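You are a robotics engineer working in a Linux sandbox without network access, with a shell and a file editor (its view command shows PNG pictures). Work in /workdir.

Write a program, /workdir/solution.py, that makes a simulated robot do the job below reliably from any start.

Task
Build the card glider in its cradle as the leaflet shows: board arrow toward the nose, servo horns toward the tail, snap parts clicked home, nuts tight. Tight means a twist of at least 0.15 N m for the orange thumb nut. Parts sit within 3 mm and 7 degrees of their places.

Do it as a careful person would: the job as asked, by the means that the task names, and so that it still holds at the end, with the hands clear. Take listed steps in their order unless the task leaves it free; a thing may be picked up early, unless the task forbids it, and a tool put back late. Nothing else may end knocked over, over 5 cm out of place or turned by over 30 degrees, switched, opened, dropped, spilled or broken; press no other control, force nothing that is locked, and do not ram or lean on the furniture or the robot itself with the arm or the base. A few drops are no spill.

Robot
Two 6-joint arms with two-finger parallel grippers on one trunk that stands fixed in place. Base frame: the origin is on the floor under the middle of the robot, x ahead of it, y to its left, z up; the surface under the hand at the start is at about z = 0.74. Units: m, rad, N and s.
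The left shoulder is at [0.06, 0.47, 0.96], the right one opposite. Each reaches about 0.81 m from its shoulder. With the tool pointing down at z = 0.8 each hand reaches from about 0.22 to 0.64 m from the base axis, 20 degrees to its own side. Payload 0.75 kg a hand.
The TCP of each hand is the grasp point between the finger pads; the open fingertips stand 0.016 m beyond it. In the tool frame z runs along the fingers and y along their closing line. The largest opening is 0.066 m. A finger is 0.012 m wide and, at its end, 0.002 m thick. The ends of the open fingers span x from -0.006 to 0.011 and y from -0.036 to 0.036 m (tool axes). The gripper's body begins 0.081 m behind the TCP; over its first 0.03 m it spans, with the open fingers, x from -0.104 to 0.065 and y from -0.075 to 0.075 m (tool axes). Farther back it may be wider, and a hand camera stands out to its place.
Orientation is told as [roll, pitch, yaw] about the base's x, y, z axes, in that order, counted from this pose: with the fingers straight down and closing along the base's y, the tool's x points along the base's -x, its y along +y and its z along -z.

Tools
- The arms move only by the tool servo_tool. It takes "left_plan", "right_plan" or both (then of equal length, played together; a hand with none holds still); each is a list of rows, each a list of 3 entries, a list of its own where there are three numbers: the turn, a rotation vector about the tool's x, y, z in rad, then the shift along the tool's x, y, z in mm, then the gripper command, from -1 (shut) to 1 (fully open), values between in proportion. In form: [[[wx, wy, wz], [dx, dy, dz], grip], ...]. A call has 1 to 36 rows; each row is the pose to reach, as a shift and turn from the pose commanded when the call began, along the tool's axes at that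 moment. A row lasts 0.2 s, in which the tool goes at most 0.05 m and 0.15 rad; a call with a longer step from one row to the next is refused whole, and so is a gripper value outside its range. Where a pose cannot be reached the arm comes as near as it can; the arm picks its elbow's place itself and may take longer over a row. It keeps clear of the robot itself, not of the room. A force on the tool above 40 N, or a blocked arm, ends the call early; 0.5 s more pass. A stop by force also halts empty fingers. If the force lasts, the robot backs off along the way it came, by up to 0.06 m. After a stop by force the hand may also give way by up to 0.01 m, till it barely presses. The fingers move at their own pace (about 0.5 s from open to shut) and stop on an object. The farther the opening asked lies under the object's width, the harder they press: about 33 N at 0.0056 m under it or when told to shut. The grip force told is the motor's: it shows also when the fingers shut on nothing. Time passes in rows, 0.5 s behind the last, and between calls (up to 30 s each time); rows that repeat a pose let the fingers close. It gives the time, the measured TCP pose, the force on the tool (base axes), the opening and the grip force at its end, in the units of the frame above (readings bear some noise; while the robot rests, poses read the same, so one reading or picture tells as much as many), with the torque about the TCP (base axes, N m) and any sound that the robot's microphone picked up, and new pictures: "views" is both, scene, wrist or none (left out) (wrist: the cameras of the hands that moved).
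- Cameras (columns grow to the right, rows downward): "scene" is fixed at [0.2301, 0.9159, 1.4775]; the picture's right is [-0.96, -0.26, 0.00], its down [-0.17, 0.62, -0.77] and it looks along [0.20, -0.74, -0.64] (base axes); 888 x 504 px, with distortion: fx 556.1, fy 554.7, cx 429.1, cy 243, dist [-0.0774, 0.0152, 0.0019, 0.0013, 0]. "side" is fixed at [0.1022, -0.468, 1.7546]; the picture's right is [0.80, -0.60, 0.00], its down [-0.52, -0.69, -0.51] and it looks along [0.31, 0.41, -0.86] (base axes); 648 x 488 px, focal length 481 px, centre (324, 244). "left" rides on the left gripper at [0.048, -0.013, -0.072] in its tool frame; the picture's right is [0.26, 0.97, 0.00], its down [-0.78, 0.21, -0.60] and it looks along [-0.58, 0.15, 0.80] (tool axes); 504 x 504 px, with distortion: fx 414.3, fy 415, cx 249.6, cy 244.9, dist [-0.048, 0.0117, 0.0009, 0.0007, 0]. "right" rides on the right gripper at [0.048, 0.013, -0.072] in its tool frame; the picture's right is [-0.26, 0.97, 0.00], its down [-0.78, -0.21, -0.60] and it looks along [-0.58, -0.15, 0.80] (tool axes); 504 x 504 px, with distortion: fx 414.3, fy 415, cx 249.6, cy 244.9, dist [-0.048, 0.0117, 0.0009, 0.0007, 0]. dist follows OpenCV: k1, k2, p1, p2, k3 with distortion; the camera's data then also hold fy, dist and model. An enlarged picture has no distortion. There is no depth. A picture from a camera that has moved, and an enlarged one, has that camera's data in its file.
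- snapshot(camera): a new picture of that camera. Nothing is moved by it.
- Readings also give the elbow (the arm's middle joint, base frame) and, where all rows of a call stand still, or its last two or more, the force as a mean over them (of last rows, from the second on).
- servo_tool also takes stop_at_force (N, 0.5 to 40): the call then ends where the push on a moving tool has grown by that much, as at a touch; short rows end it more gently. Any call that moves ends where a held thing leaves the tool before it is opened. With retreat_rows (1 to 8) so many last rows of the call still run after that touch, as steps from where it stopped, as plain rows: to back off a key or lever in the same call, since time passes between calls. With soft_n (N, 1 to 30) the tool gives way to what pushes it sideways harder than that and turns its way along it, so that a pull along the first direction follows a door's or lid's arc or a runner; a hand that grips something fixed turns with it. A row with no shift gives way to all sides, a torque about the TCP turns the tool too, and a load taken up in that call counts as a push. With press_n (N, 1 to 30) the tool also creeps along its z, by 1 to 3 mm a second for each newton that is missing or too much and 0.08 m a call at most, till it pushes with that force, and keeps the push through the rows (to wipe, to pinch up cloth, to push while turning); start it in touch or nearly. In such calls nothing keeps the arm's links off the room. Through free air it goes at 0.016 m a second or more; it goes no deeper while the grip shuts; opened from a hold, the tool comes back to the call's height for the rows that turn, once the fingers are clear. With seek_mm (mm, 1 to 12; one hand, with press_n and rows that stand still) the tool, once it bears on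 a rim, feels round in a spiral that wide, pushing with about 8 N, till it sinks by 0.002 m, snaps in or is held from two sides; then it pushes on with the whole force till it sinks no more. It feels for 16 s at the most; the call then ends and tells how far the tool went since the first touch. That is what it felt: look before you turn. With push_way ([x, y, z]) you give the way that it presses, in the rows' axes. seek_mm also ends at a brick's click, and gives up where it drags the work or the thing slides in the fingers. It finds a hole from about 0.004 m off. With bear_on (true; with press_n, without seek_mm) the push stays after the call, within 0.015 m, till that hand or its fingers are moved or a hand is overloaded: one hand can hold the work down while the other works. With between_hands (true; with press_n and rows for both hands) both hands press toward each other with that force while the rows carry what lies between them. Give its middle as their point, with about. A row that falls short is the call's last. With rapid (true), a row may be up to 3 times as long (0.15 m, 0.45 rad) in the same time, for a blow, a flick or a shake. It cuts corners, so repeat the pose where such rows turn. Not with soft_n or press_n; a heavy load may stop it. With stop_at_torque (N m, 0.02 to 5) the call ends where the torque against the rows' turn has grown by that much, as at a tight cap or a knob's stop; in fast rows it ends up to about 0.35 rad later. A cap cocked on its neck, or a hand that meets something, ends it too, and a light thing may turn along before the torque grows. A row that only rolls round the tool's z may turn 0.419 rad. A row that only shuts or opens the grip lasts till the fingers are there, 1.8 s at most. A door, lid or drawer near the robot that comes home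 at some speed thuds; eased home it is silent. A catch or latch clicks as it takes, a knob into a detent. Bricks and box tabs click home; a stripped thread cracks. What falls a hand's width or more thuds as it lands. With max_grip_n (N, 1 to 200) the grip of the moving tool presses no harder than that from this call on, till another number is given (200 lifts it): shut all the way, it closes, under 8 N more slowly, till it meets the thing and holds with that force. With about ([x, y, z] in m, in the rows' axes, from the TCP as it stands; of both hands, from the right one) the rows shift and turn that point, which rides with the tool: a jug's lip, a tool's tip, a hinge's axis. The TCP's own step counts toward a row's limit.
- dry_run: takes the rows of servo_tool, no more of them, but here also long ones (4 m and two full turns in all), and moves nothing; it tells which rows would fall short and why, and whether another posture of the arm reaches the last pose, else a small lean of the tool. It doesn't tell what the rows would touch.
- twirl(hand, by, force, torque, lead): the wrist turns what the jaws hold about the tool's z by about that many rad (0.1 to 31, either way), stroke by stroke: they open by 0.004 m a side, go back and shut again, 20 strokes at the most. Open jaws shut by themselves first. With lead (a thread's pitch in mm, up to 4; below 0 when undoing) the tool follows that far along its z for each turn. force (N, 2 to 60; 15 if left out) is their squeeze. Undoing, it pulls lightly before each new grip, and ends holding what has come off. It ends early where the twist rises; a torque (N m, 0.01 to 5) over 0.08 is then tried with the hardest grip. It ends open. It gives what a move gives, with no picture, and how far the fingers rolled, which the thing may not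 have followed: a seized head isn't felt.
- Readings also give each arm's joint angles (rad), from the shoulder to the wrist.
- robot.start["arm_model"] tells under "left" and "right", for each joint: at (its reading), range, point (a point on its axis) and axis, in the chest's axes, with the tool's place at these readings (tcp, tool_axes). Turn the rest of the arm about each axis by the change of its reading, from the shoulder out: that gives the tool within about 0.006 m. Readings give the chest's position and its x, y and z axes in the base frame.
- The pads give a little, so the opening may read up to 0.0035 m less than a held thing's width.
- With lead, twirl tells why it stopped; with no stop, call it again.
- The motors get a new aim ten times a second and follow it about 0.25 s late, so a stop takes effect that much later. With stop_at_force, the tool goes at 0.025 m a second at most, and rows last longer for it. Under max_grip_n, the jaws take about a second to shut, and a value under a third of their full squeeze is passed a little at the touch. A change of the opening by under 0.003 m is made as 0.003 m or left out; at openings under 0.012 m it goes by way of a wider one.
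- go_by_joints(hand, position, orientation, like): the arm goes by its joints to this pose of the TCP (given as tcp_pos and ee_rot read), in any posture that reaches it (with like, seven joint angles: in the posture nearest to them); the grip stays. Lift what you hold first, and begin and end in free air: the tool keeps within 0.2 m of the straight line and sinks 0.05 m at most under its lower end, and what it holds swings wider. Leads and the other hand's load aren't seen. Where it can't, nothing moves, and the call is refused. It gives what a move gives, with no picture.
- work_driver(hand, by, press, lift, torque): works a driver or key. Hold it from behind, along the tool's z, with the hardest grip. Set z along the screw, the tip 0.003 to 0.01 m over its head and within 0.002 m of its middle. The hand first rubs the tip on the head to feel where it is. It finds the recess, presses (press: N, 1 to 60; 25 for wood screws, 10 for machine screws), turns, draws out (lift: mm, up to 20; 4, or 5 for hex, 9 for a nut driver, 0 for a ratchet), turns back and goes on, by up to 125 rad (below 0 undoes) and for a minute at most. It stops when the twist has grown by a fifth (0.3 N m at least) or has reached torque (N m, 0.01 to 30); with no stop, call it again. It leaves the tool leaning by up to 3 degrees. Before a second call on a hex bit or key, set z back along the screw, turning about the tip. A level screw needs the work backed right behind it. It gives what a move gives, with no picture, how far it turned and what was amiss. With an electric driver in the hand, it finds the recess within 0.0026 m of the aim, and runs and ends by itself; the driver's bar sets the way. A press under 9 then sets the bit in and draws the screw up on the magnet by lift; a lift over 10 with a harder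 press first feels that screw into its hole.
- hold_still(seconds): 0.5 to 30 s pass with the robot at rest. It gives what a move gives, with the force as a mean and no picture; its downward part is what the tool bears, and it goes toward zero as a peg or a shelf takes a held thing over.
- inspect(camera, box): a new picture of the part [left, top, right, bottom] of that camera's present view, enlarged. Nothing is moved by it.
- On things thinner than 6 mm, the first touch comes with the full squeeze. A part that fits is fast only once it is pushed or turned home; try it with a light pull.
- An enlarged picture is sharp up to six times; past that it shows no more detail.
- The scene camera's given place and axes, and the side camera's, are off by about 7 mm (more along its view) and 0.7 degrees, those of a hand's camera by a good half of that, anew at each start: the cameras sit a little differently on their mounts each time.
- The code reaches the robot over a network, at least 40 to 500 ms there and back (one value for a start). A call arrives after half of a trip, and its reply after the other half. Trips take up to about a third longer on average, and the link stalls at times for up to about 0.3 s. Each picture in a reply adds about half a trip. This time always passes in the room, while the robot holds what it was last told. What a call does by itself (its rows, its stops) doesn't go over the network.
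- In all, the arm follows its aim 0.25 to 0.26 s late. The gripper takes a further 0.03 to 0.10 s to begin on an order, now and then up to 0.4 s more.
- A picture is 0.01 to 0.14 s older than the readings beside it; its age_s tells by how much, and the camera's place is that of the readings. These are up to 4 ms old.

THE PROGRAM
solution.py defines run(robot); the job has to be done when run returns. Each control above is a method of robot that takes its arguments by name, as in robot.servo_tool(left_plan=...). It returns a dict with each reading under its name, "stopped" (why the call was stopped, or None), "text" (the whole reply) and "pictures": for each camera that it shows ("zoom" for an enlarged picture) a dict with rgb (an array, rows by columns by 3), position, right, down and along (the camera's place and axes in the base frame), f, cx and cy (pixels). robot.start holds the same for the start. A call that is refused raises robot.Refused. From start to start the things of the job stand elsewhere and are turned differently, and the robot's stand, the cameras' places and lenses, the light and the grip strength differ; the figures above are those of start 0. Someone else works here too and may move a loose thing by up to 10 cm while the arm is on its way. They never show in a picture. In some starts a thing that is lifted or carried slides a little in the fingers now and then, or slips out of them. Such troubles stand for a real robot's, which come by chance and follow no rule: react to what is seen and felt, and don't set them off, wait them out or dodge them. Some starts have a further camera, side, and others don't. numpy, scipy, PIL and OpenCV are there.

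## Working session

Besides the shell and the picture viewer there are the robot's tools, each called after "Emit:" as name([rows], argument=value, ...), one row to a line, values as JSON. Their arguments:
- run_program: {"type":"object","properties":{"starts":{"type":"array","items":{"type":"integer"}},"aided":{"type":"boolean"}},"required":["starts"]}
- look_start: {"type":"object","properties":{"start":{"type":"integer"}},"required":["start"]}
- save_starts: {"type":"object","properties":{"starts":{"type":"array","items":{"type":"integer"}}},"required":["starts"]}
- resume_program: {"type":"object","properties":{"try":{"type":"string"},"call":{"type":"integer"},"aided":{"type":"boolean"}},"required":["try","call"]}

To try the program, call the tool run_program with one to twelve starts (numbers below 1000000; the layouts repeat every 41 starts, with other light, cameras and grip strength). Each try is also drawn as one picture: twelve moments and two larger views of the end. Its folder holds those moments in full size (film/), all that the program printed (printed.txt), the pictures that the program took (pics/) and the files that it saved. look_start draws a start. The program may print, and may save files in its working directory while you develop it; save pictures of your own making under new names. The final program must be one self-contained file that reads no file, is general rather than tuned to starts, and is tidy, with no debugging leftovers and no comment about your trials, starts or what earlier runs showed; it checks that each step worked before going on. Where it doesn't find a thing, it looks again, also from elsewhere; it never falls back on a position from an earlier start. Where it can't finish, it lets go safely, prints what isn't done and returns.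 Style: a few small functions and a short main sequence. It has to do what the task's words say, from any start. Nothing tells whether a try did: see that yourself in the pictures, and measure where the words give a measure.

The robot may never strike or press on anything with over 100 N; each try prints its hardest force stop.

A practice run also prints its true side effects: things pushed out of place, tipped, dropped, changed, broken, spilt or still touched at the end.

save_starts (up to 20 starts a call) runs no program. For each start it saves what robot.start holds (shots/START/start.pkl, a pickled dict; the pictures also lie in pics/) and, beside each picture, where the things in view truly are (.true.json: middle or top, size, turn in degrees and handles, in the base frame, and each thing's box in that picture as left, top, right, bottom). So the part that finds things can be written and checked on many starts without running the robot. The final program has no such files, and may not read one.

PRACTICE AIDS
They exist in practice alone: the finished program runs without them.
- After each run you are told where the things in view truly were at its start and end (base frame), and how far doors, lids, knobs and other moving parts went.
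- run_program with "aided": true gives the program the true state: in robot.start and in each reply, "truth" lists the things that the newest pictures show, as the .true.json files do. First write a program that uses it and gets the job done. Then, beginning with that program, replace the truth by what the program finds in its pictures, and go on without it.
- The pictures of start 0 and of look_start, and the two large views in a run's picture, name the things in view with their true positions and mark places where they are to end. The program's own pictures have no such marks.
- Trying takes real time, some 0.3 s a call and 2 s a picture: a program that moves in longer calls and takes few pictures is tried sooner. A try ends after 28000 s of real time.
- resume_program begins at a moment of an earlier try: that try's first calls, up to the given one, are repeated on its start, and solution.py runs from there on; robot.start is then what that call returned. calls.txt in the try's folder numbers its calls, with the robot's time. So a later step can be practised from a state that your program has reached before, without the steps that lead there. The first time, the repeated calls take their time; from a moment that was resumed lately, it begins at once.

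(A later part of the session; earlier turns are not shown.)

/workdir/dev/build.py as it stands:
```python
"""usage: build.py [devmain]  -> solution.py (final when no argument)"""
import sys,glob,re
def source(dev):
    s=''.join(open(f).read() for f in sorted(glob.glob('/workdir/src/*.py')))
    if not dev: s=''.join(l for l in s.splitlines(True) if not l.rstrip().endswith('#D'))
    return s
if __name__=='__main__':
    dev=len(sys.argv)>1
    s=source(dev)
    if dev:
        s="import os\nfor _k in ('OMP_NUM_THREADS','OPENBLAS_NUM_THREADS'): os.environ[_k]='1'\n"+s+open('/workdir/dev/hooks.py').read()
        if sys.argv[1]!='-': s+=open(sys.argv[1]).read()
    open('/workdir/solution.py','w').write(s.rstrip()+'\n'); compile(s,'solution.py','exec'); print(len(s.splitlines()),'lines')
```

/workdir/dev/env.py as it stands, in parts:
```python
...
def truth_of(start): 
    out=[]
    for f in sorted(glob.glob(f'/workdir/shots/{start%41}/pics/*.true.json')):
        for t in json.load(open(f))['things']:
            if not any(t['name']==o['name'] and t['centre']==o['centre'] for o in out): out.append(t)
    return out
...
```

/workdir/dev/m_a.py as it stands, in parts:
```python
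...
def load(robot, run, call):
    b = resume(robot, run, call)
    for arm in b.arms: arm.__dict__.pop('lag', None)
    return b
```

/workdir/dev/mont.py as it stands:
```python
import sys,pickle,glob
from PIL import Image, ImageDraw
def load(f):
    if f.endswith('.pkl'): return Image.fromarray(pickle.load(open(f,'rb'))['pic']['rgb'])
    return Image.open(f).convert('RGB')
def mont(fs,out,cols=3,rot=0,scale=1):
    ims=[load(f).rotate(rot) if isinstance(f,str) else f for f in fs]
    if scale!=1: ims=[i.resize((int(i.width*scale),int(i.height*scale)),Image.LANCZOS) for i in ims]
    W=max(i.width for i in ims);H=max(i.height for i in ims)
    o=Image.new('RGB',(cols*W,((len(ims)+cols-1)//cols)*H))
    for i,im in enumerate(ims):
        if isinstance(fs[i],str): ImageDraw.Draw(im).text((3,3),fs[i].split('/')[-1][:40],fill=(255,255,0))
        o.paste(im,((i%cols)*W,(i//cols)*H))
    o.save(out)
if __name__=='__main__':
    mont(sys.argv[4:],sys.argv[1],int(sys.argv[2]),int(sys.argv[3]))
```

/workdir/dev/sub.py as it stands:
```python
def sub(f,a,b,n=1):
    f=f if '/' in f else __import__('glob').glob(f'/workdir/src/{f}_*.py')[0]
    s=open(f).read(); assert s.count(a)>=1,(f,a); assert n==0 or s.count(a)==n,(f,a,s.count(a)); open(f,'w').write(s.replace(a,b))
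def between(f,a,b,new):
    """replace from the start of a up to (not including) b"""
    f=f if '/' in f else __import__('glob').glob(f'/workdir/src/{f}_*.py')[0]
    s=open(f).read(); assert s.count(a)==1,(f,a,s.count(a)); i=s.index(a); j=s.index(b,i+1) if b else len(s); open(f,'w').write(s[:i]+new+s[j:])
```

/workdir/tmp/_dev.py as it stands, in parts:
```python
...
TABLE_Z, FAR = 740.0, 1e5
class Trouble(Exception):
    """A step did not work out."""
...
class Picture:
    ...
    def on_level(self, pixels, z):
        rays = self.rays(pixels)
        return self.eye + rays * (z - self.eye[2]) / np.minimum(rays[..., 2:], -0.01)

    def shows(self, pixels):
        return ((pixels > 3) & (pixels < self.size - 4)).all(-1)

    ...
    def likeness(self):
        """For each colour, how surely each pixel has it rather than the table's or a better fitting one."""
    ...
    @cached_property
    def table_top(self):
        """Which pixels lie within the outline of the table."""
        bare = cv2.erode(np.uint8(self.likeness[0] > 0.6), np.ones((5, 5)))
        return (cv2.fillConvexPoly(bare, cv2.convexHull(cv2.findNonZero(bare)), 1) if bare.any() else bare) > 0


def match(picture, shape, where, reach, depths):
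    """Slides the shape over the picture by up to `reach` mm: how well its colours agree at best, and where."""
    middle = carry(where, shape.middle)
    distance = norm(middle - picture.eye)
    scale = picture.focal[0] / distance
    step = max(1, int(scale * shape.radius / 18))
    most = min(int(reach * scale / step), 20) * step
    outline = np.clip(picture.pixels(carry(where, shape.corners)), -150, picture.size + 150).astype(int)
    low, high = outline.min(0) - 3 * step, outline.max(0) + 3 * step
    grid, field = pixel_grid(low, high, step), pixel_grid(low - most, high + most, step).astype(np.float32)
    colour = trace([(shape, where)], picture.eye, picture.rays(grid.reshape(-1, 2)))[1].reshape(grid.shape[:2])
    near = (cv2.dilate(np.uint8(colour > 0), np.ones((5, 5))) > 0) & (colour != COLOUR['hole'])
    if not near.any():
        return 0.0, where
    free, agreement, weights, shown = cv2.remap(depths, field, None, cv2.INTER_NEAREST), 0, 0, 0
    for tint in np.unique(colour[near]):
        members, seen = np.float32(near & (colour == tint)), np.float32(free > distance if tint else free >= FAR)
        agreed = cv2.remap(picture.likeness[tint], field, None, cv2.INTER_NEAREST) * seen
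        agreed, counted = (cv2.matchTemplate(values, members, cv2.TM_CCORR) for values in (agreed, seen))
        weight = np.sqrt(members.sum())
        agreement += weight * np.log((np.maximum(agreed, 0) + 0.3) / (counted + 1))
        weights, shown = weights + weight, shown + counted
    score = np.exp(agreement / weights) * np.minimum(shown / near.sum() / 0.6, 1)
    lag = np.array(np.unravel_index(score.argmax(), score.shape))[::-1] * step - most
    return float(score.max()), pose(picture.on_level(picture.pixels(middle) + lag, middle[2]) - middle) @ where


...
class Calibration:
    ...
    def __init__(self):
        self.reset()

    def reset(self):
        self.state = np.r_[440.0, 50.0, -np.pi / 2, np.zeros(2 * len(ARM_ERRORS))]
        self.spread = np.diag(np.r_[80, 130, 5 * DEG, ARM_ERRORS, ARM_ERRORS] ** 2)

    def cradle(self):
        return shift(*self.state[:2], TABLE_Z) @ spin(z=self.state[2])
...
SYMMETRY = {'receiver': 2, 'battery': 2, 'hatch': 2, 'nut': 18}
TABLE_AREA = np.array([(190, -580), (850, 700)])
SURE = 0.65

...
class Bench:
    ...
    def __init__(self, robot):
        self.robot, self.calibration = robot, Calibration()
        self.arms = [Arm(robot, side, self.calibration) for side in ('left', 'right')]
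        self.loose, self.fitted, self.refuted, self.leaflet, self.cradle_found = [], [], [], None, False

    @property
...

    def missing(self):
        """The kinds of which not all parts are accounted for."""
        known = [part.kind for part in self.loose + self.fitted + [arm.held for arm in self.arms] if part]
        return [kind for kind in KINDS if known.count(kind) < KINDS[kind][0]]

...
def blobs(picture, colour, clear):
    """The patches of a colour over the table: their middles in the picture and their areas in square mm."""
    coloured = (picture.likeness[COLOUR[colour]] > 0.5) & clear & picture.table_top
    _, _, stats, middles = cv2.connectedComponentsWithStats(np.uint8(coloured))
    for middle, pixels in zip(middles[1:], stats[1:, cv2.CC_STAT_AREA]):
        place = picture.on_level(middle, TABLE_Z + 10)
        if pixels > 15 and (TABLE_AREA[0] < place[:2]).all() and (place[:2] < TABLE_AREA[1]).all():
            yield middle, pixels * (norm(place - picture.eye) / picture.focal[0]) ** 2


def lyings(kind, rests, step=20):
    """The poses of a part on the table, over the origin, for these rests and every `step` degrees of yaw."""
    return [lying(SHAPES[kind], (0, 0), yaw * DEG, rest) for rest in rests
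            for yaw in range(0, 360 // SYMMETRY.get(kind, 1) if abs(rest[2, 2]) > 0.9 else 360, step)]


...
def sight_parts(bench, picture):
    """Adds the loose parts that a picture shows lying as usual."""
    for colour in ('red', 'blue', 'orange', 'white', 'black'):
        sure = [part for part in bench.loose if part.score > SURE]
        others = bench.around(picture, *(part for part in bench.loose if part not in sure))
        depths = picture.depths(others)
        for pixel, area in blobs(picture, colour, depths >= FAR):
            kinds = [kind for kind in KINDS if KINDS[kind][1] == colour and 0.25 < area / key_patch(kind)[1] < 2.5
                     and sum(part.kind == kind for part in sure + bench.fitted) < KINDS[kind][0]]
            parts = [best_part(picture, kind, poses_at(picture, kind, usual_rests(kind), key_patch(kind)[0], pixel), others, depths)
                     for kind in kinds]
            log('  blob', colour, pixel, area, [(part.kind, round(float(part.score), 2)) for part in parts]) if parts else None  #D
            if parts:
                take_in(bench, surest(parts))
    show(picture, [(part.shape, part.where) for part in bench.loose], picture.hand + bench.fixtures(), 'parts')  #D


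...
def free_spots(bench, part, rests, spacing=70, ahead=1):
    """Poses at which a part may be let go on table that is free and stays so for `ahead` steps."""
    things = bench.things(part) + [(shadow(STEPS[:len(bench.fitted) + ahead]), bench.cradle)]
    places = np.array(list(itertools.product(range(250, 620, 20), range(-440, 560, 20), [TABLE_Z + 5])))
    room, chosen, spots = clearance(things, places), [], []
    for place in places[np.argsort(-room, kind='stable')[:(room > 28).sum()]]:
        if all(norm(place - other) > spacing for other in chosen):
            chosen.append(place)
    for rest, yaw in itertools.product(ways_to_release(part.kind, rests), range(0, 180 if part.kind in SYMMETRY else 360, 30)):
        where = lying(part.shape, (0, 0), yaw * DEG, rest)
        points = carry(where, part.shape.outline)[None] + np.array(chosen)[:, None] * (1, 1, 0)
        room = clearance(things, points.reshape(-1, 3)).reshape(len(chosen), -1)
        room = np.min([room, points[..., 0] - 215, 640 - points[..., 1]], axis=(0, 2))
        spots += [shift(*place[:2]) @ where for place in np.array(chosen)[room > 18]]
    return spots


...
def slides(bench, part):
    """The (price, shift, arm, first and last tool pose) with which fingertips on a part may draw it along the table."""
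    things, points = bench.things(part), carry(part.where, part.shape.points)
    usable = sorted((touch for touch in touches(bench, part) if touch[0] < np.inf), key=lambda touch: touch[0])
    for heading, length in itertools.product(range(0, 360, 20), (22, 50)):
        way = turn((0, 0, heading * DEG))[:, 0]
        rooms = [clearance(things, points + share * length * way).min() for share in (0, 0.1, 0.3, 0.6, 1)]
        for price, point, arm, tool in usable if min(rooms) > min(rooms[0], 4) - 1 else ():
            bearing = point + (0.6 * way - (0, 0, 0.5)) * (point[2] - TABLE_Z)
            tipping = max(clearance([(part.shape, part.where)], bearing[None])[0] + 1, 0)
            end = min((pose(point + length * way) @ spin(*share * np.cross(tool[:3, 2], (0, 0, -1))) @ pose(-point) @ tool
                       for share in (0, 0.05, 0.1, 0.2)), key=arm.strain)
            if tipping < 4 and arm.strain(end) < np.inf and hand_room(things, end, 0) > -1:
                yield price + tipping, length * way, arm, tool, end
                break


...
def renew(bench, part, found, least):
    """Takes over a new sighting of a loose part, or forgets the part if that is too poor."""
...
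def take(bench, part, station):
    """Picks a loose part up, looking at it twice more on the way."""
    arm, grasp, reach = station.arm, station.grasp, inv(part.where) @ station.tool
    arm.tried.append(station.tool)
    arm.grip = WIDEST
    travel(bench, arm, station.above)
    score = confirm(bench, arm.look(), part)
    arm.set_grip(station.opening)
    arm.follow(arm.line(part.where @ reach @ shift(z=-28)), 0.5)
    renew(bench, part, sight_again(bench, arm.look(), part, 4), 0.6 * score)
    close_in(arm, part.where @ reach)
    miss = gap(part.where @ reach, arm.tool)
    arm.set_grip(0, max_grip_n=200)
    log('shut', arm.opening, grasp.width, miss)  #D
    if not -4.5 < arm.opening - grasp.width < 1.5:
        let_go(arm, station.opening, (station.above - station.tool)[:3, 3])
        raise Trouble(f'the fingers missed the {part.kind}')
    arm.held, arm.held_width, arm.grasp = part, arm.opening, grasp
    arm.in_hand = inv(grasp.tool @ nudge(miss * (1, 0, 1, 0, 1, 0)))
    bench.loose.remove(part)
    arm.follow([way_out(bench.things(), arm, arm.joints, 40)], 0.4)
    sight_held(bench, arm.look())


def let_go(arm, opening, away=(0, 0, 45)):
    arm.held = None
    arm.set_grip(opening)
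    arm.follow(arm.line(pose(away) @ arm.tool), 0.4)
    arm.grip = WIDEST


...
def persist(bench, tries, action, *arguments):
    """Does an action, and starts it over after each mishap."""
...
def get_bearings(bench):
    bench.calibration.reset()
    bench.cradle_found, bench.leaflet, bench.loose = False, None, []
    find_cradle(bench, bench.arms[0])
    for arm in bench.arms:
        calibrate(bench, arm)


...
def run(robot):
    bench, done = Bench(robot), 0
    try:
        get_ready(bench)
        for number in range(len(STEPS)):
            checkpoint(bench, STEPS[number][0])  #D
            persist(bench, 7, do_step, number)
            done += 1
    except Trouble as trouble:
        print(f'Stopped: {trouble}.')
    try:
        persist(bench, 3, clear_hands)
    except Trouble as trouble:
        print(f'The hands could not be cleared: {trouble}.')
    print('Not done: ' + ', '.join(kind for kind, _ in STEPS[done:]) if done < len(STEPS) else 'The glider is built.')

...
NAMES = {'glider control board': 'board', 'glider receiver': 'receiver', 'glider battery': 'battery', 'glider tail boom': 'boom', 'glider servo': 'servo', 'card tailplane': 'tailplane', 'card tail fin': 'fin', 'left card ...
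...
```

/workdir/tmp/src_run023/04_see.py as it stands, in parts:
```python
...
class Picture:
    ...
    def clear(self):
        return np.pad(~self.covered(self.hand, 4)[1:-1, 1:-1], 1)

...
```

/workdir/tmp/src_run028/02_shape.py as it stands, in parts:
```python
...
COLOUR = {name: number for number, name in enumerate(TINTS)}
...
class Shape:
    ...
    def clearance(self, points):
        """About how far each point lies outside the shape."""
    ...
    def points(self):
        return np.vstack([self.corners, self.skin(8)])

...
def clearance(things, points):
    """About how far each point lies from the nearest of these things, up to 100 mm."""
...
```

```bash
cd /workdir && awk '/CHECKPOINT nut/{c++} c==1' runs/028_start66/log.txt | grep -E "stroke|twist|TROUBLE|PULLS|nut |>>" | cut -c1-175 | sed -n 5,120p; for f in runs/02[68]_start*/log.txt; do echo $f $(grep -c " stroke " $f) $(grep " stroke " $f | awk '{print $5,$6,int($8)}' | sort | uniq -c | sort -rn | head -3 | tr -s ' \n' ' '); done
```

```text
 565 p119  1141s again nut 0.81 [-0.45 0.03 -0.57 | 0.01 0.14 0.11] 2.84
 570 p120  1150s held nut 0.72 106 [0.35 0.15 -0.38 | -0.09 -0.07 -0.19]
 570 p120  1150s held nut 0.78 107 [0.28 0.26 -0.29 | -0.05 -0.31 -4.36]
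 573 p121  1158s held nut 0.38 109 [-0.24 0.25 0.35 | 0.19 0.25 0.05]
 573 p121  1158s held nut 0.45 105 [0.80 0.33 0.11 | 0.06 9.55 0.17]
 575 p122  1163s held nut 0.49 106 [-0.18 -0.02 0.16 | -0.01 -0.00 -0.02]
 605 p122  1206s HEIGHT nut 7.49
 609 p123  1211s FINAL nut 0.78 0.78 [0.04 0.16 0.30 | -0.31 0.05 -0.18] [-0.05 0.10 0.66 | -0.65 0.27 -0.69]
 612 p124  1220s nut 0.80 [-0.38 -0.30 7.10 | 0.14 -0.22 0.04]
 616 p124  1227s stroke left 9 lean 14.30 [1.53 0.69 4.21 | -0.16 -0.26 -0.15]
 617 p124  1230s    twist 0.00 roll -29 miss [-0.73  1.47 -1.13] [0.26 2.1 ] w 39.50 [-4.0, 4.0, -0.9] [-0.16, -0.05, 0.03]
 619 p124  1235s    twist 0.06 roll 34 miss [-0.44  1.73 -1.3 ] [-3.12  9.89] w 21.80 [-2.7, 0.1, -2.4] [-0.21, -0.31, 0.09]
 626 p124  1247s stroke left 9 lean 13.80 [-0.13 -0.12 0.49 | 0.08 0.21 -0.05]
 627 p124  1250s    twist -0.01 roll -29 miss [1.25 1.15 1.39] [-0.38 -3.89] w 39.70 [-7.6, 7.1, -2.7] [-0.34, -0.16, -0.01]
 629 p124  1255s    twist 0.07 roll 33 miss [ 1.07 -0.79  2.12] [-0.73 -4.89] w 21.80 [7.4, -7.0, 1.0] [0.05, -0.03, 0.03]
 643 p124  1277s stroke left 9 lean 14.10 [1.10 1.42 -0.56 | 0.02 -0.16 0.24]
 644 p124  1281s    twist -0.01 roll -30 miss [1.48 0.99 0.31] [-1.59  2.3 ] w 39.70 [0.2, 1.9, -1.2] [-0.23, -0.01, 0.01]
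 646 p124  1286s    twist 0.05 roll 33 miss [ 1.43 -0.92  3.3 ] [-3.7  -2.36] w 21.90 [16.4, -14.6, 1.7] [0.33, 0.35, -0.04]
 659 p124  1306s stroke left 9 lean 13.91 [1.11 0.07 -0.28 | 0.16 -0.03 -0.12]
 660 p124  1309s    twist -0.04 roll -29 miss [0.31 1.3  1.06] [-1.64 -1.08] w 39.80 [5.2, -3.8, -0.8] [-0.19, 0.05, -0.04]
 662 p124  1314s    twist 0.07 roll 34 miss [0.2  0.92 1.17] [-0.66 -3.22] w 21.80 [-6.8, 4.6, -1.4] [-0.24, -0.28, 0.09]
 676 p124  1335s stroke left 9 lean 13.97 [0.58 -0.65 1.09 | -0.04 0.08 -0.05]
 677 p124  1338s    twist -0.05 roll -29 miss [0.46 0.98 1.26] [-2.64  0.82] w 39.80 [8.3, -7.8, -1.9] [-0.07, 0.08, -0.03]
 679 p124  1343s    twist 0.09 roll 34 miss [ 1.14 -0.5   3.12] [-4.23 -1.13] w 21.80 [3.8, -4.2, 0.7] [-0.11, 0.01, 0.07]
 689 p124  1359s stroke left 9 lean 13.64 [0.61 0.23 -0.28 | 0.27 0.23 0.23]
 690 p124  1363s    twist -0.02 roll -29 miss [0.51 1.76 2.46] [-1.95 -5.5 ] w 39.80 [-0.7, 1.4, 0.0] [-0.21, -0.05, 0.0]
 692 p124  1368s    twist 0.05 roll 33 miss [0.31 0.28 4.86] [ -1.76 -13.55] w 21.80 [4.0, -3.4, 1.9] [0.31, 0.3, -0.02]
 701 p124  1382s stroke left 9 lean 13.81 [-0.02 0.58 -2.66 | 0.23 0.05 -0.03]
 702 p124  1385s    twist -0.02 roll -29 miss [1.41 0.26 3.63] [-3.21 -5.36] w 39.70 [6.7, -5.8, -1.5] [-0.11, 0.07, -0.02]
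 704 p124  1390s    twist 0.10 roll 33 miss [ 1.21 -1.02  5.23] [-5.55 -5.7 ] w 21.80 [-6.2, 3.5, -0.9] [-0.24, -0.27, 0.1]
 713 p124  1404s stroke left 9 lean 14.21 [0.86 -0.38 3.35 | -0.01 -0.28 0.00]
 714 p124  1408s    twist 0.01 roll -30 miss [-1.15  3.45 -4.19] [-0.89 14.08] w 39.70 [12.6, -13.2, 0.2] [0.16, 0.37, 0.07]
 716 p124  1413s    twist -0.04 roll 34 miss [-0.55  3.47 -1.48] [0.04 2.8 ] w 21.80 [8.4, -6.2, 0.8] [0.31, 0.3, -0.1]
 727 p124  1430s stroke left 9 lean 13.68 [0.19 0.01 -1.09 | 0.28 0.17 -0.18]
 728 p124  1434s    twist -0.05 roll -29 miss [0.68 2.43 0.56] [-1.15 -0.68] w 39.80 [12.0, -11.6, -0.5] [0.19, 0.16, -0.01]
 730 p124  1439s    twist 0.00 roll 34 miss [-0.17  1.59  1.71] [-1.86 -3.2 ] w 22.40 [9.0, -7.4, 0.7] [0.35, 0.27, -0.06]
 746 p124  1463s stroke left 7 lean 13.68 [-1.52 2.68 -5.98 | 0.23 0.22 -0.05]
 747 p124  1466s    twist -0.01 roll -21 miss [ 2.17 -0.38  2.45] [-2.83 -1.17] w 40.30 [-4.3, 4.2, -4.0] [-0.26, -0.09, 0.0]
 749 p124  1471s    twist 0.07 roll 26 miss [ 1.86 -3.8   8.58] [  0.33 -27.62] w 22.70 [2.4, -2.4, 1.0] [0.17, 0.31, 0.03]
 760 p124  1488s stroke left 11 lean 14.45 [2.70 -2.02 4.94 | -0.22 -0.41 0.19]
 761 p124  1490s    twist -0.04 roll -37 miss [-0.59  4.17 -3.6 ] [0.29 9.27] w 39.70 [5.6, -4.8, -0.6] [-0.02, 0.17, 0.0]
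 763 p124  1495s    twist 0.02 roll 2 miss [-1.13  3.51 -1.31] [-4.72 11.84] w 21.40 [-6.1, 5.3, 0.8] [0.0, -0.27, 0.06]
 764 p124  1497s    twist -0.01 roll 42 miss [-0.7   5.81 -1.07] [-5.16 10.83] w 20.60 [0.0, 0.0, 0.0] [0.3, 0.15, -0.04]
 779 p124  1520s stroke left 11 lean 14.38 [2.49 -1.41 4.74 | -0.13 -0.40 0.03]
 780 p124  1523s    twist -0.04 roll -37 miss [1.56 0.43 5.78] [  0.72 -21.25] w 40.00 [-5.3, 6.3, 1.6] [-0.05, 0.11, 0.0]
 782 p124  1526s    twist 0.02 roll -35 miss [ 1.4  -0.97  5.93] [ -1.2  -17.17] w 21.40 [6.3, -5.6, 5.1] [0.39, 0.27, 0.1]
 783 p124  1527s    twist 0.05 roll -33 miss [ 1.24 -0.94  6.09] [-7.61 -4.4 ] w 21.30 [0.3, -0.1, 1.7] [0.06, -0.09, 0.07]
 784 p124  1528s    twist 0.04 roll -30 miss [ 1.3  -1.    6.08] [-11.87   4.86] w 21.30 [11.2, -10.4, 4.0] [0.16, 0.2, 0.05]
 785 p124  1529s    twist 0.10 roll -28 miss [ 1.14 -0.85  6.35] [-16.41  13.29] w 21.30 [-2.8, 2.3, 0.0] [-0.33, -0.32, 0.03]
 786 p124  1530s    twist 0.09 roll -25 miss [ 0.45 -0.21  6.5 ] [-16.46  11.99] w 21.30 [-7.8, 6.6, 0.7] [-0.19, -0.21, 0.02]
 787 p124  1532s    twist 0.04 roll -22 miss [ 0.06 -0.07  6.92] [-14.01   4.92] w 21.30 [-16.7, 15.6, 0.0] [-0.29, -0.39, -0.01]
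 788 p124  1533s    twist 0.13 roll -20 miss [ 0.1  -0.21  6.9 ] [-14.38   6.04] w 21.30 [-17.7, 17.6, 0.7] [-0.34, -0.03, 0.06]
 789 p124  1534s    twist 0.04 roll -17 miss [ 0.28 -0.18  6.89] [-7.92 -7.55] w 21.30 [-19.2, 18.8, -0.1] [-0.27, -0.29, -0.01]
 790 p124  1535s    twist -0.00 roll -15 miss [ 1.31 -0.53  6.54] [-14.31   8.08] w 21.10 [15.7, -15.0, 6.1] [0.4, 0.3, -0.01]
 791 p124  1536s    twist 0.05 roll -12 miss [ 0.74 -0.48  6.98] [-9.14 -4.59] w 21.10 [-17.8, 15.7, 0.0] [-0.29, -0.38, 0.02]
 792 p124  1538s    twist 0.03 roll -9 miss [ 1.6  -0.6   6.84] [-12.19   2.84] w 21.10 [14.3, -14.8, 6.3] [0.4, 0.32, 0.05]
 793 p124  1539s    twist 0.04 roll -7 miss [ 1.39 -0.29  7.02] [-10.95  -0.67] w 21.10 [15.0, -15.8, 6.7] [0.41, 0.3, 0.02]
 794 p124  1540s    twist 0.02 roll -3 miss [ 0.99 -0.21  7.28] [-10.21  -3.39] w 21.10 [-18.8, 17.1, 0.4] [-0.26, -0.39, 0.04]
 795 p124  1541s    twist 0.01 roll -1 miss [ 1.27 -0.36  7.2 ] [-8.79 -5.82] w 21.10 [4.1, -5.4, 4.6] [0.47, 0.26, 0.01]
 796 p124  1542s    twist 0.06 roll 2 miss [ 1.61 -0.68  6.67] [-12.79   4.81] w 21.10 [6.1, -6.1, 5.4] [0.12, 0.03, 0.04]
 797 p124  1543s    twist -0.04 roll 5 miss [ 1.64 -0.56  6.78] [-12.74   4.29] w 21.10 [1.4, -1.4, 2.1] [0.07, -0.37, 0.03]
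 798 p124  1545s    twist 0.02 roll 8 miss [ 1.27 -0.46  6.76] [-11.75   1.89] w 21.10 [-4.2, 2.2, 2.0] [-0.06, -0.25, 0.03]
 799 p124  1546s    twist -0.03 roll 11 miss [ 1.29 -0.11  6.73] [-12.79   4.02] w 21.10 [-2.0, 1.1, 1.2] [0.05, -0.51, 0.04]
 800 p124  1547s    twist -0.03 roll 14 miss [ 1.17 -0.08  6.63] [-14.31   7.53] w 21.10 [-13.5, 10.1, 0.4] [-0.04, -0.51, 0.08]
 801 p124  1548s    twist -0.02 roll 16 miss [ 1.08 -0.1   6.63] [-12.59   3.74] w 21.10 [-10.2, 8.2, 0.8] [-0.05, -0.54, 0.07]
 802 p124  1549s    twist -0.04 roll 19 miss [ 0.45 -0.03  6.69] [-13.69   5.41] w 21.10 [-18.0, 14.7, -0.6] [-0.07, -0.65, 0.07]
 803 p124  1550s    twist -0.00 roll 21 miss [0.75 0.01 6.67] [-13.03   4.31] w 21.10 [-10.3, 8.1, 1.3] [0.17, -0.11, 0.03]
 804 p124  1552s    twist -0.00 roll 24 miss [ 0.91 -0.29  6.31] [-13.6    7.27] w 21.10 [-7.7, 7.2, 2.5] [0.18, -0.04, 0.01]
 805 p124  1553s    twist 0.04 roll 26 miss [0.63 0.02 6.39] [-12.67   4.55] w 21.10 [-7.2, 5.9, 1.0] [-0.16, -0.23, 0.04]
 806 p124  1554s    twist 0.06 roll 28 miss [ 1.26 -0.37  5.81] [-12.21   6.23] w 21.10 [17.0, -14.0, 6.1] [0.38, 0.41, -0.08]
 807 p124  1555s    twist 0.04 roll 31 miss [ 0.8  -0.22  5.89] [-6.3  -6.86] w 21.10 [-18.7, 16.3, 0.0] [-0.21, -0.36, 0.05]
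 808 p124  1556s    twist 0.12 roll 33 miss [ 0.9  -0.26  5.66] [ -3.92 -10.79] w 21.10 [-5.0, 2.9, 0.9] [-0.15, -0.06, 0.09]
 809 p124  1558s    twist 0.10 roll 36 miss [ 0.83 -0.3   5.48] [-4.47 -8.99] w 21.10 [-18.6, 15.3, 0.3] [-0.19, -0.19, 0.11]
 810 p124  1559s    twist 0.08 roll 39 miss [ 0.96 -0.47  5.3 ] [-5.42 -6.12] w 21.10 [5.4, -5.3, 3.5] [0.31, 0.53, -0.07]
 811 p124  1560s    twist 0.12 roll 41 miss [ 0.55 -0.33  5.25] [-4.16 -9.32] w 21.10 [-11.0, 9.6, 1.2] [-0.02, 0.11, 0.02]
 811 p124  1560s PULLS [0.1]
 821 p124  1576s stroke left 9 lean 13.97 [0.80 -0.85 3.17 | -0.12 0.15 0.11]
 822 p124  1579s    twist -0.02 roll -29 miss [-0.56  2.61 -3.67] [2.38 6.1 ] w 40.20 [3.6, -3.2, -2.2] [-0.23, -0.01, -0.02]
 824 p124  1585s    twist 0.02 roll 34 miss [-0.59  3.05 -1.09] [-0.29  2.1 ] w 21.80 [-19.0, 15.2, -1.9] [-0.14, -0.34, 0.07]
 832 p124  1597s stroke left 9 lean 14.09 [1.07 0.35 5.23 | 0.03 -0.16 0.01]
 833 p124  1601s    twist 0.00 roll -30 miss [-1.45  4.31 -5.33] [ 0.3  15.07] w 39.80 [15.6, -15.3, -1.2] [0.17, 0.32, 0.05]
 835 p124  1606s    twist 0.03 roll 34 miss [-1.46  4.76 -3.41] [0.06 8.4 ] w 21.80 [3.5, -2.0, -0.3] [0.12, 0.3, -0.01]
 845 p124  1622s stroke left 9 lean 13.81 [0.38 0.08 -1.18 | 0.15 0.12 0.08]
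 846 p124  1625s    twist -0.04 roll -29 miss [2.46 0.5  3.6 ] [-1.51 -8.24] w 39.70 [11.1, -12.1, 1.2] [0.18, 0.39, 0.0]
 848 p124  1630s    twist 0.07 roll 33 miss [ 0.89 -1.26  4.04] [ -0.55 -12.01] w 23.20 [-6.8, 5.0, -2.7] [-0.21, -0.34, 0.09]
 859 p124  1647s stroke left 9 lean 13.28 [1.81 1.91 2.38 | 0.45 0.56 0.26]
 860 p124  1651s    twist -0.02 roll -29 miss [-0.81  2.89 -1.52] [-1.42  6.25] w 40.20 [-8.3, 8.1, -1.8] [-0.25, -0.08, -0.01]
 862 p124  1656s    twist 0.01 roll 33 miss [-0.87  2.55  1.41] [-4.7   2.77] w 23.40 [-5.2, 3.5, -1.4] [0.12, -0.19, 0.02]
 872 p124  1672s stroke left 7 lean 13.52 [-1.19 2.32 -5.58 | 0.35 0.33 0.04]
 873 p124  1675s    twist 0.01 roll -22 miss [ 3.97 -1.39  7.29] [  0.84 -24.28] w 40.30 [-8.6, 9.0, -1.1] [-0.24, -0.09, 0.01]
 875 p124  1680s    twist -0.00 roll 26 miss [ 2.46 -4.04 10.58] [ -8.14 -16.01] w 23.40 [-15.4, 12.8, -1.8] [-0.19, -0.37, 0.06]
 887 p124  1698s stroke left 9 lean 13.62 [2.35 1.25 4.69 | 0.29 0.25 -0.01]
 888 p124  1702s    twist -0.00 roll -29 miss [-2.33  5.92 -8.64] [ 2.24 21.24] w 40.30 [5.1, -3.6, -3.5] [-0.26, -0.06, -0.02]
 889 p124  1704s TROUBLE the fingers missed the nut
 892 p125  1709s nut 0.81 [-0.45 -0.43 5.04 | 0.18 -0.26 0.03]
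 901 p125  1723s stroke left 9 lean 14.64 [1.10 0.37 4.72 | 0.42 0.10 0.24]
 902 p125  1726s    twist -0.03 roll -30 miss [-2.6   3.58 -4.15] [2.12 6.26] w 39.80 [3.7, -2.4, -1.2] [-0.06, 0.13, 0.0]
 904 p125  1731s    twist 0.05 roll 34 miss [-2.38  3.91 -3.75] [0.58 8.01] w 21.90 [-5.4, 2.6, -0.8] [0.0, 0.01, 0.01]
 914 p125  1746s stroke left 9 lean 15.07 [1.24 -0.86 4.17 | -0.06 -0.04 -0.03]
 915 p125  1749s    twist -0.00 roll -30 miss [-1.61  4.02 -3.94] [1.06 8.37] w 39.80 [-11.2, 11.1, -1.5] [-0.36, -0.17, -0.04]
 917 p125  1754s    twist 0.06 roll 34 miss [-1.26  3.52 -1.75] [-5.19 14.12] w 21.80 [-9.1, 7.2, 0.0] [-0.19, -0.28, 0.08]
 927 p125  1770s stroke left 11 lean 15.29 [2.65 -1.90 6.54 | -0.29 -0.13 -0.04]
 928 p125  1773s    twist 0.01 roll -38 miss [-4.23  6.6  -8.19] [-0.1  22.64] w 39.70 [1.0, -1.1, -3.0] [-0.3, -0.07, -0.01]
 929 p125  1776s TROUBLE the fingers missed the nut
 932 p126  1781s nut 0.80 [-0.39 -0.38 4.54 | 0.13 -0.13 0.03]
 944 p126  1798s stroke left 9 lean 13.69 [0.11 0.60 -0.42 | -0.00 0.44 0.02]
 945 p126  1802s    twist -0.02 roll -29 miss [ 0.44  2.49 -0.64] [-1.52  3.73] w 41.80 [-6.5, 6.0, -1.9] [-0.2, 0.02, 0.02]
 947 p126  1807s    twist 0.01 roll 34 miss [ 0.64 -0.26  2.86] [-2.15 -4.57] w 23.40 [13.8, -11.8, 1.2] [0.27, 0.16, 0.01]
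 960 p126  1827s stroke left 7 lean 13.41 [-0.98 2.07 -3.66 | 0.43 0.41 -0.08]
 961 p126  1830s    twist 0.02 roll -22 miss [0.27 0.02 4.28] [-4.04 -6.56] w 40.30 [-9.1, 8.9, -3.0] [-0.33, -0.18, -0.01]
 963 p126  1835s    twist 0.05 roll 26 miss [ 0.49 -1.14  5.4 ] [ -2.27 -13.39] w 23.40 [-7.4, 5.8, -0.4] [-0.21, -0.25, 0.06]
 974 p126  1851s stroke left 9 lean 13.40 [1.50 2.20 0.54 | 0.52 0.33 -0.16]
 975 p126  1855s    twist 0.02 roll -29 miss [ 0.09  2.71 -0.55] [-0.71  1.81] w 40.30 [-4.2, 3.5, -2.2] [-0.26, -0.05, 0.0]
 977 p126  1860s    twist 0.03 roll 33 miss [-0.78  2.3   1.07] [-2.84  0.31] w 23.20 [8.5, -7.9, 1.1] [0.33, 0.25, -0.06]
 980 p126  1865s    twist -0.01 roll -29 miss [ 0.71  2.35 -0.13] [-2.53  4.82] w 40.20 [12.7, -10.8, -2.8] [0.1, 0.28, 0.03]
 982 p126  1870s    twist 0.00 roll 34 miss [-1.15  0.67  3.56] [-3.8 -5.7] w 22.20 [-10.0, 7.0, -3.0] [-0.12, -0.39, 0.08]
runs/026_start12/log.txt 38 21 right 15 7 13 right 27 0 3 right 15 6
runs/026_start14/log.txt 75 31 left 9 15 12 left 27 0 11 left 7 15
runs/026_start15/log.txt 54 21 right 9 16 14 right 9 17 13 right 27 0
runs/026_start16/log.txt 26 9 right 27 0 9 right 17 6 5 right 17 5
runs/026_start17/log.txt 33 15 right 15 8 12 right 27 0 6 right 15 7
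runs/026_start18/log.txt 33 14 right 13 8 8 right 27 0 6 right 13 9
runs/026_start19/log.txt 25 25 left 27 0
runs/026_start2/log.txt 16 16 right 27 0
runs/026_start20/log.txt 29 9 right 15 8 8 right 15 7 7 right 27 0
runs/026_start21/log.txt 21 21 left 27 0
runs/026_start22/log.txt 21 21 left 27 0
runs/026_start7/log.txt 0
runs/028_start64/log.txt 0
runs/028_start65/log.txt 49 25 left 9 16 11 left 7 16 7 left 27 0
runs/028_start66/log.txt 57 14 left 9 13 12 left 9 14 12 left 27 0
runs/028_start67/log.txt 0
runs/028_start68/log.txt 53 20 left 9 14 13 left 9 15 13 left 27 0
runs/028_start69/log.txt 16 16 left 27 0
runs/028_start70/log.txt 64 18 left 7 16 16 left 7 15 13 left 27 0
runs/028_start71/log.txt 17 17 left 27 0
runs/028_start72/log.txt 23 8 right 15 6 6 right 15 7 4 right 27 0
runs/028_start73/log.txt 54 18 left 9 15 13 left 9 14 13 left 27 0
runs/028_start74/log.txt 27 27 left 27 0
runs/028_start75/log.txt 17 17 left 27 0
```

```bash
cd /workdir && grep " shut " runs/028_start67/log.txt | tail -7 | cut -c1-100; cat runs/02[568]_start*/log.txt | grep " closely " | sed -E 's/.*closely ([a-z ]+) ([0-9.]+) level.*/\1,\2/' | dev/py -c "
import sys,collections,numpy as np
d=collections.defaultdict(list)
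for l in sys.stdin:
    k,v=l.strip().split(','); d[k].append(float(v))
for k,v in d.items(): print(k,len(v),np.sort(v)[:9],np.median(v))
"; grep -B6 "no clear way" runs/028_start74/log.txt | cut -c1-250; grep -A8 "no clear way" runs/028_start74/log.txt | cut -c1-250; dev/py - <<'E'
from env import *
for st in range(40):
    c=pickle.load(open('/workdir/tmp/cradles.pkl','rb'))[st]
    P=np.array([1000*np.array(t['centre']) for t in truth_of(st) if t['name'] in NAMES])
    print(st, np.round(c[:2]), P[:,0].min().round(), P[:,0].max().round(), P[:,1].min().round(), P[:,1].max().round(), end=' | ')
E
```

```text
 174 p049   489s shut 29.10 30 [-0.38 0.33 0.10 | 0.09 0.06 0.24]
 206 p056   568s shut 0.00 22 [0.55 0.37 0.53 | -0.18 -0.02 -0.06]
 221 p059   610s shut 0.00 22 [0.57 -0.72 0.00 | -0.18 -0.09 -0.00]
 236 p062   648s shut 0.00 22 [-0.44 -0.11 1.53 | 0.14 -0.16 0.08]
 254 p065   690s shut 0.00 22 [-0.04 -0.68 1.49 | 0.18 -0.33 -0.16]
 267 p068   721s shut 0.00 22 [0.57 0.05 1.44 | -0.02 0.20 -0.25]
 284 p071   761s shut 0.00 22 [-0.15 0.65 2.23 | -0.03 -0.03 0.04]
board 50 [0.7  0.7  0.7  0.71 0.71 0.72 0.72 0.72 0.72] 0.76
receiver 73 [0.   0.   0.   0.   0.   0.   0.39 0.43 0.44] 0.65
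battery 51 [0.54 0.56 0.57 0.6  0.6  0.6  0.6  0.6  0.61] 0.67
boom 59 [0.44 0.47 0.48 0.48 0.5  0.54 0.55 0.76 0.77] 0.85
servo 143 [0.   0.49 0.49 0.59 0.61 0.61 0.62 0.62 0.62] 0.7
tailplane 32 [0.82 0.83 0.83 0.83 0.83 0.83 0.84 0.84 0.85] 0.87
fin 65 [0.62 0.64 0.65 0.66 0.66 0.67 0.67 0.67 0.67] 0.74
left wing 64 [0.78 0.79 0.79 0.79 0.8  0.8  0.82 0.82 0.82] 0.85
right wing 37 [0.75 0.81 0.82 0.83 0.83 0.83 0.83 0.84 0.85] 0.87
nut 74 [0.   0.54 0.54 0.55 0.55 0.55 0.57 0.57 0.58] 0.65
hatch 35 [0.54 0.54 0.55 0.55 0.56 0.56 0.56 0.57 0.57] 0.59
nose 37 [0.77 0.77 0.78 0.79 0.79 0.8  0.8  0.8  0.8 ] 0.83
 497 p106  1098s    close 0 [-1.27 0.61 1.56 | -0.28 -0.03 0.15] [2.0, -0.7, 5.7]
 498 p106  1100s    close 0 [-2.62 0.93 -0.74 | -0.18 0.31 0.07] [-3.3, 0.0, 4.9]
 499 p106  1101s    close 0 [-0.46 0.86 -0.95 | -0.23 -0.27 -0.10] [2.4, -1.1, 4.1]
 500 p106  1102s shut 43.20 44 [-0.01 0.53 1.30 | 0.26 0.23 -0.12]
 502 p107  1105s held fin 0.64 396 [0.32 0.13 0.46 | 0.47 -0.10 0.13]
 502 p107  1105s swing left True 220 room -6.24 wanted 17.45 out False True
 502 p107  1105s TROUBLE no clear way for the left arm
 502 p107  1105s TROUBLE no clear way for the left arm
 502 p107  1105s CHECKPOINT trouble real 2143 cpu 312
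 503 p107  1110s swing left False 0 room 27.09 wanted 20 out False False
 505 p107  1117s    down [0.68 0.54 7.27 | -0.02 -0.15 0.16] [-10.1, -0.7, 4.5]
 506 p107  1119s    down [1.43 0.46 4.21 | 0.07 -0.44 0.08] [-4.7, -1.2, 4.4]
 507 p107  1120s    down [-0.14 -0.67 1.11 | 0.06 -0.04 -0.15] [-7.0, -0.4, 5.3]
 508 p107  1122s    down [-0.04 -0.79 -1.19 | 0.10 -0.04 -0.07] [-12.5, -1.7, 9.3]
 511 p107  1126s swing left False 0 room 22.95 wanted 20 out False False
 513 p108  1129s closely fin 0.64 level [0.38 0.63 0.63 0.64] lean [0.39 0.63 0.63 0.64] [-0.80 5.76 -3.96 | 0.13 0.18 -0.15] up [-0.  0.  1.] truth [-1.35  2.56 -3.95 -0.15  0.22]
0 [460  60] 305.0 694.0 -414.0 473.0 | 1 [410  10] 271.0 636.0 -400.0 536.0 | 2 [410 -40] 234.0 619.0 -390.0 437.0 | 3 [460  60] 261.0 682.0 -393.0 562.0 | 4 [460 -40] 285.0 637.0 -440.0 452.0 | 5 [410  10] 228.0 622.0 -423.0 482.0 | 6 [460  10] 294.0 666.0 -419.0 418.0 | 7 [460  60] 261.0 695.0 -359.0 530.0 | 8 [460  60] 288.0 724.0 -368.0 587.0 | 9 [460 110] 255.0 700.0 -254.0 600.0 | 10 [410 -90] 201.0 590.0 -464.0 304.0 | 11 [410  60] 226.0 634.0 -335.0 529.0 | 12 [460 -40] 309.0 715.0 -465.0 406.0 | 13 [410  10] 241.0 693.0 -351.0 483.0 | 14 [460  60] 312.0 685.0 -376.0 590.0 | 15 [460  10] 298.0 689.0 -414.0 528.0 | 16 [410  10] 225.0 608.0 -416.0 458.0 | 17 [460 -40] 280.0 678.0 -431.0 465.0 | 18 [410  10] 248.0 551.0 -437.0 482.0 | 19 [410 110] 243.0 601.0 -359.0 593.0 | 20 [460 -40] 283.0 691.0 -489.0 493.0 | 21 [410 110] 253.0 629.0 -282.0 590.0 | 22 [460 160] 277.0 734.0 -239.0 645.0 | 23 [410 210] 239.0 596.0 -239.0 614.0 | 24 [460  60] 294.0 608.0 -373.0 511.0 | 25 [460  60] 270.0 620.0 -341.0 564.0 | 26 [460  60] 262.0 703.0 -328.0 596.0 | 27 [460  60] 281.0 723.0 -391.0 472.0 | 28 [410 110] 224.0 647.0 -206.0 549.0 | 29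 [460  60] 277.0 690.0 -320.0 543.0 | 30 [410 110] 212.0 576.0 -305.0 526.0 | 31 [460 -40] 289.0 758.0 -480.0 479.0 | 32 [460  60] 274.0 686.0 -349.0 541.0 | 33 [410 110] 225.0 659.0 -185.0 599.0 | 34 [410 110] 249.0 642.0 -328.0 633.0 | 35 [460  60] 252.0 673.0 -296.0 539.0 | 36 [410 110] 220.0 639.0 -349.0 544.0 | 37 [460 160] 294.0 704.0 -294.0 632.0 | 38 [460 110] 259.0 619.0 -293.0 540.0 | 39 [410  10] 245.0 609.0 -432.0 516.0 | 
```

```bash
cd /workdir && dev/py - <<'E'
from sub import *
between('04', '''    def table_top(self):''', '''def match(''', '''    def table_outline(self):
        """The corners, in pixels, of as much of the table as the picture shows."""
        bare = cv2.findNonZero(cv2.erode(np.uint8(self.likeness[0] > 0.6), np.ones((5, 5))))
        return np.zeros((0, 2), np.int32) if bare is None else cv2.convexHull(bare)[:, 0]


''')
between('06', '''    coloured = (picture''', '''def lyings(''', '''    table = cv2.fillConvexPoly(np.zeros(clear.shape, np.uint8), picture.table_outline, 1)
    _, _, stats, middles = cv2.connectedComponentsWithStats(table * ((picture.likeness[COLOUR[colour]] > 0.5) & clear))
    for middle, pixels in zip(middles[1:], stats[1:, cv2.CC_STAT_AREA]):
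        if pixels > 15:
            yield middle, pixels * (norm(picture.on_level(middle, TABLE_Z + 10) - picture.eye) / picture.focal[0]) ** 2


''')
sub('06', '''TABLE_AREA = np.array([(190, -580), (850, 700)])
''', '')
sub('06', '''        self.loose, self.fitted, self.refuted, self.leaflet, self.cradle_found = [], [], [], None, False
''', '''        self.reset()

    def reset(self):
        self.calibration.reset()
        self.loose, self.fitted, self.refuted, self.table_seen = [], [], [], []
        self.leaflet, self.cradle_found = None, False
''')
sub('06', '''    def missing(self):''', '''    def room_on_table(self, things, points):
        """How far each point is from these things; the table's edge counts as a thing 13 mm beyond it."""
        sides = ConvexHull(np.array(self.table_seen)[:, :2]).equations
        return np.minimum(clearance(things, points), 13 - (points[:, :2] @ sides[:, :2].T + sides[:, 2]).max(1))

    def missing(self):''')
sub('06', '''    """Adds the loose parts that a picture shows lying as usual."""
''', '''    """Adds the loose parts that a picture shows lying as usual, and what it shows of the table."""
    bench.table_seen += list(picture.on_level(picture.table_outline, TABLE_Z))
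''')
sub('11', '''    bench.calibration.reset()
    bench.cradle_found, bench.leaflet, bench.loose = False, None, []
''', '''    bench.reset()
''')
sub('11', 'persist(bench, 7, do_step', 'persist(bench, 10, do_step')
sub('08', '''range(250, 620, 20), range(-440, 560, 20)''', '''range(250, 620, 20), range(-440, 620, 20)''')
sub('08', '''    room, chosen, spots = clearance(things, places), [], []''', '''    room, chosen, spots = bench.room_on_table(things, places), [], []''')
sub('08', '''        room = clearance(things, points.reshape(-1, 3)).reshape(len(chosen), -1)
        room = np.min([room, points[..., 0] - 215, 640 - points[..., 1]], axis=(0, 2))
''', '''        room = bench.room_on_table(things, points.reshape(-1, 3)).reshape(len(chosen), -1)
        room = np.minimum(room, points[..., 0] - 215).min(1)
''')
sub('08', '''rooms = [clearance(things, points + share''', '''rooms = [bench.room_on_table(things, points + share''')
sub('09', '''        let_go(arm, station.opening, (station.above - station.tool)[:3, 3])
        raise Trouble(f'the fingers missed the {part.kind}')
''', '''        empty = arm.opening < 2
        let_go(arm, station.opening, (station.above - station.tool)[:3, 3])
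        renew(bench, part, part, 0.56 * empty)
        raise Trouble(f'the fingers missed the {part.kind}')
''')
E
grep -n "def clearance" -A16 src/02_shape.py; grep -n "PLATFORM" src/03_kit.py; dev/py - <<'E'
import cv2,numpy as np
print(cv2.__version__)
print(cv2.fillConvexPoly(np.zeros((5,5),np.uint8),np.zeros((0,2),np.int32),1).sum())
E
```

```text
108:    def clearance(self, points):
109-        """About how far each point lies outside the shape."""
110-        result = (abs(points - self.middle) - self.half).max(1)
111-        near = np.flatnonzero(result < 40)
112-        if len(near):
113-            heights = self.planes[:, :3] @ points[near].T + self.planes[:, 3:]
114-            nearest = np.min([heights[start:end].max(0) for start, end in zip(self.first, self.last)], axis=0)
115-            result[near] = np.maximum(result[near], nearest)
116-        return result
117-
118-    def skin(self, spacing):
119-        """Points about evenly spread over the surfaces of the solids."""
120-        points = []
121-        for triangle in np.vstack([solid[ConvexHull(solid).simplices] for solid in self.solids]):
122-            n = int(np.ptp(triangle, axis=0).max() / spacing) + 1
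123-            points.append(np.array([(i, j, n - i - j) for i in range(n + 1) for j in range(n + 1 - i)]) @ triangle / n)
124-        points = np.vstack([self.corners, *points])
--
176:def clearance(things, points):
177-    """About how far each point lies from the nearest of these things, up to 100 mm."""
178-    result, middle, radius = np.full(len(points), 100.0), (points.min(0) + points.max(0)) / 2, norm(np.ptp(points, axis=0))
179-    for shape, where in things:
180-        if norm(carry(where, shape.middle) - middle) < shape.radius + radius / 2 + 60:
181-            result = np.minimum(result, shape.clearance((points - where[:3, 3]) @ where[:3, :3]))
182-    return result
183-
184-
79:PLATFORM = Shape(black=[box((-200, 176), both(590), (780, 838)),
4.12.0
0
```

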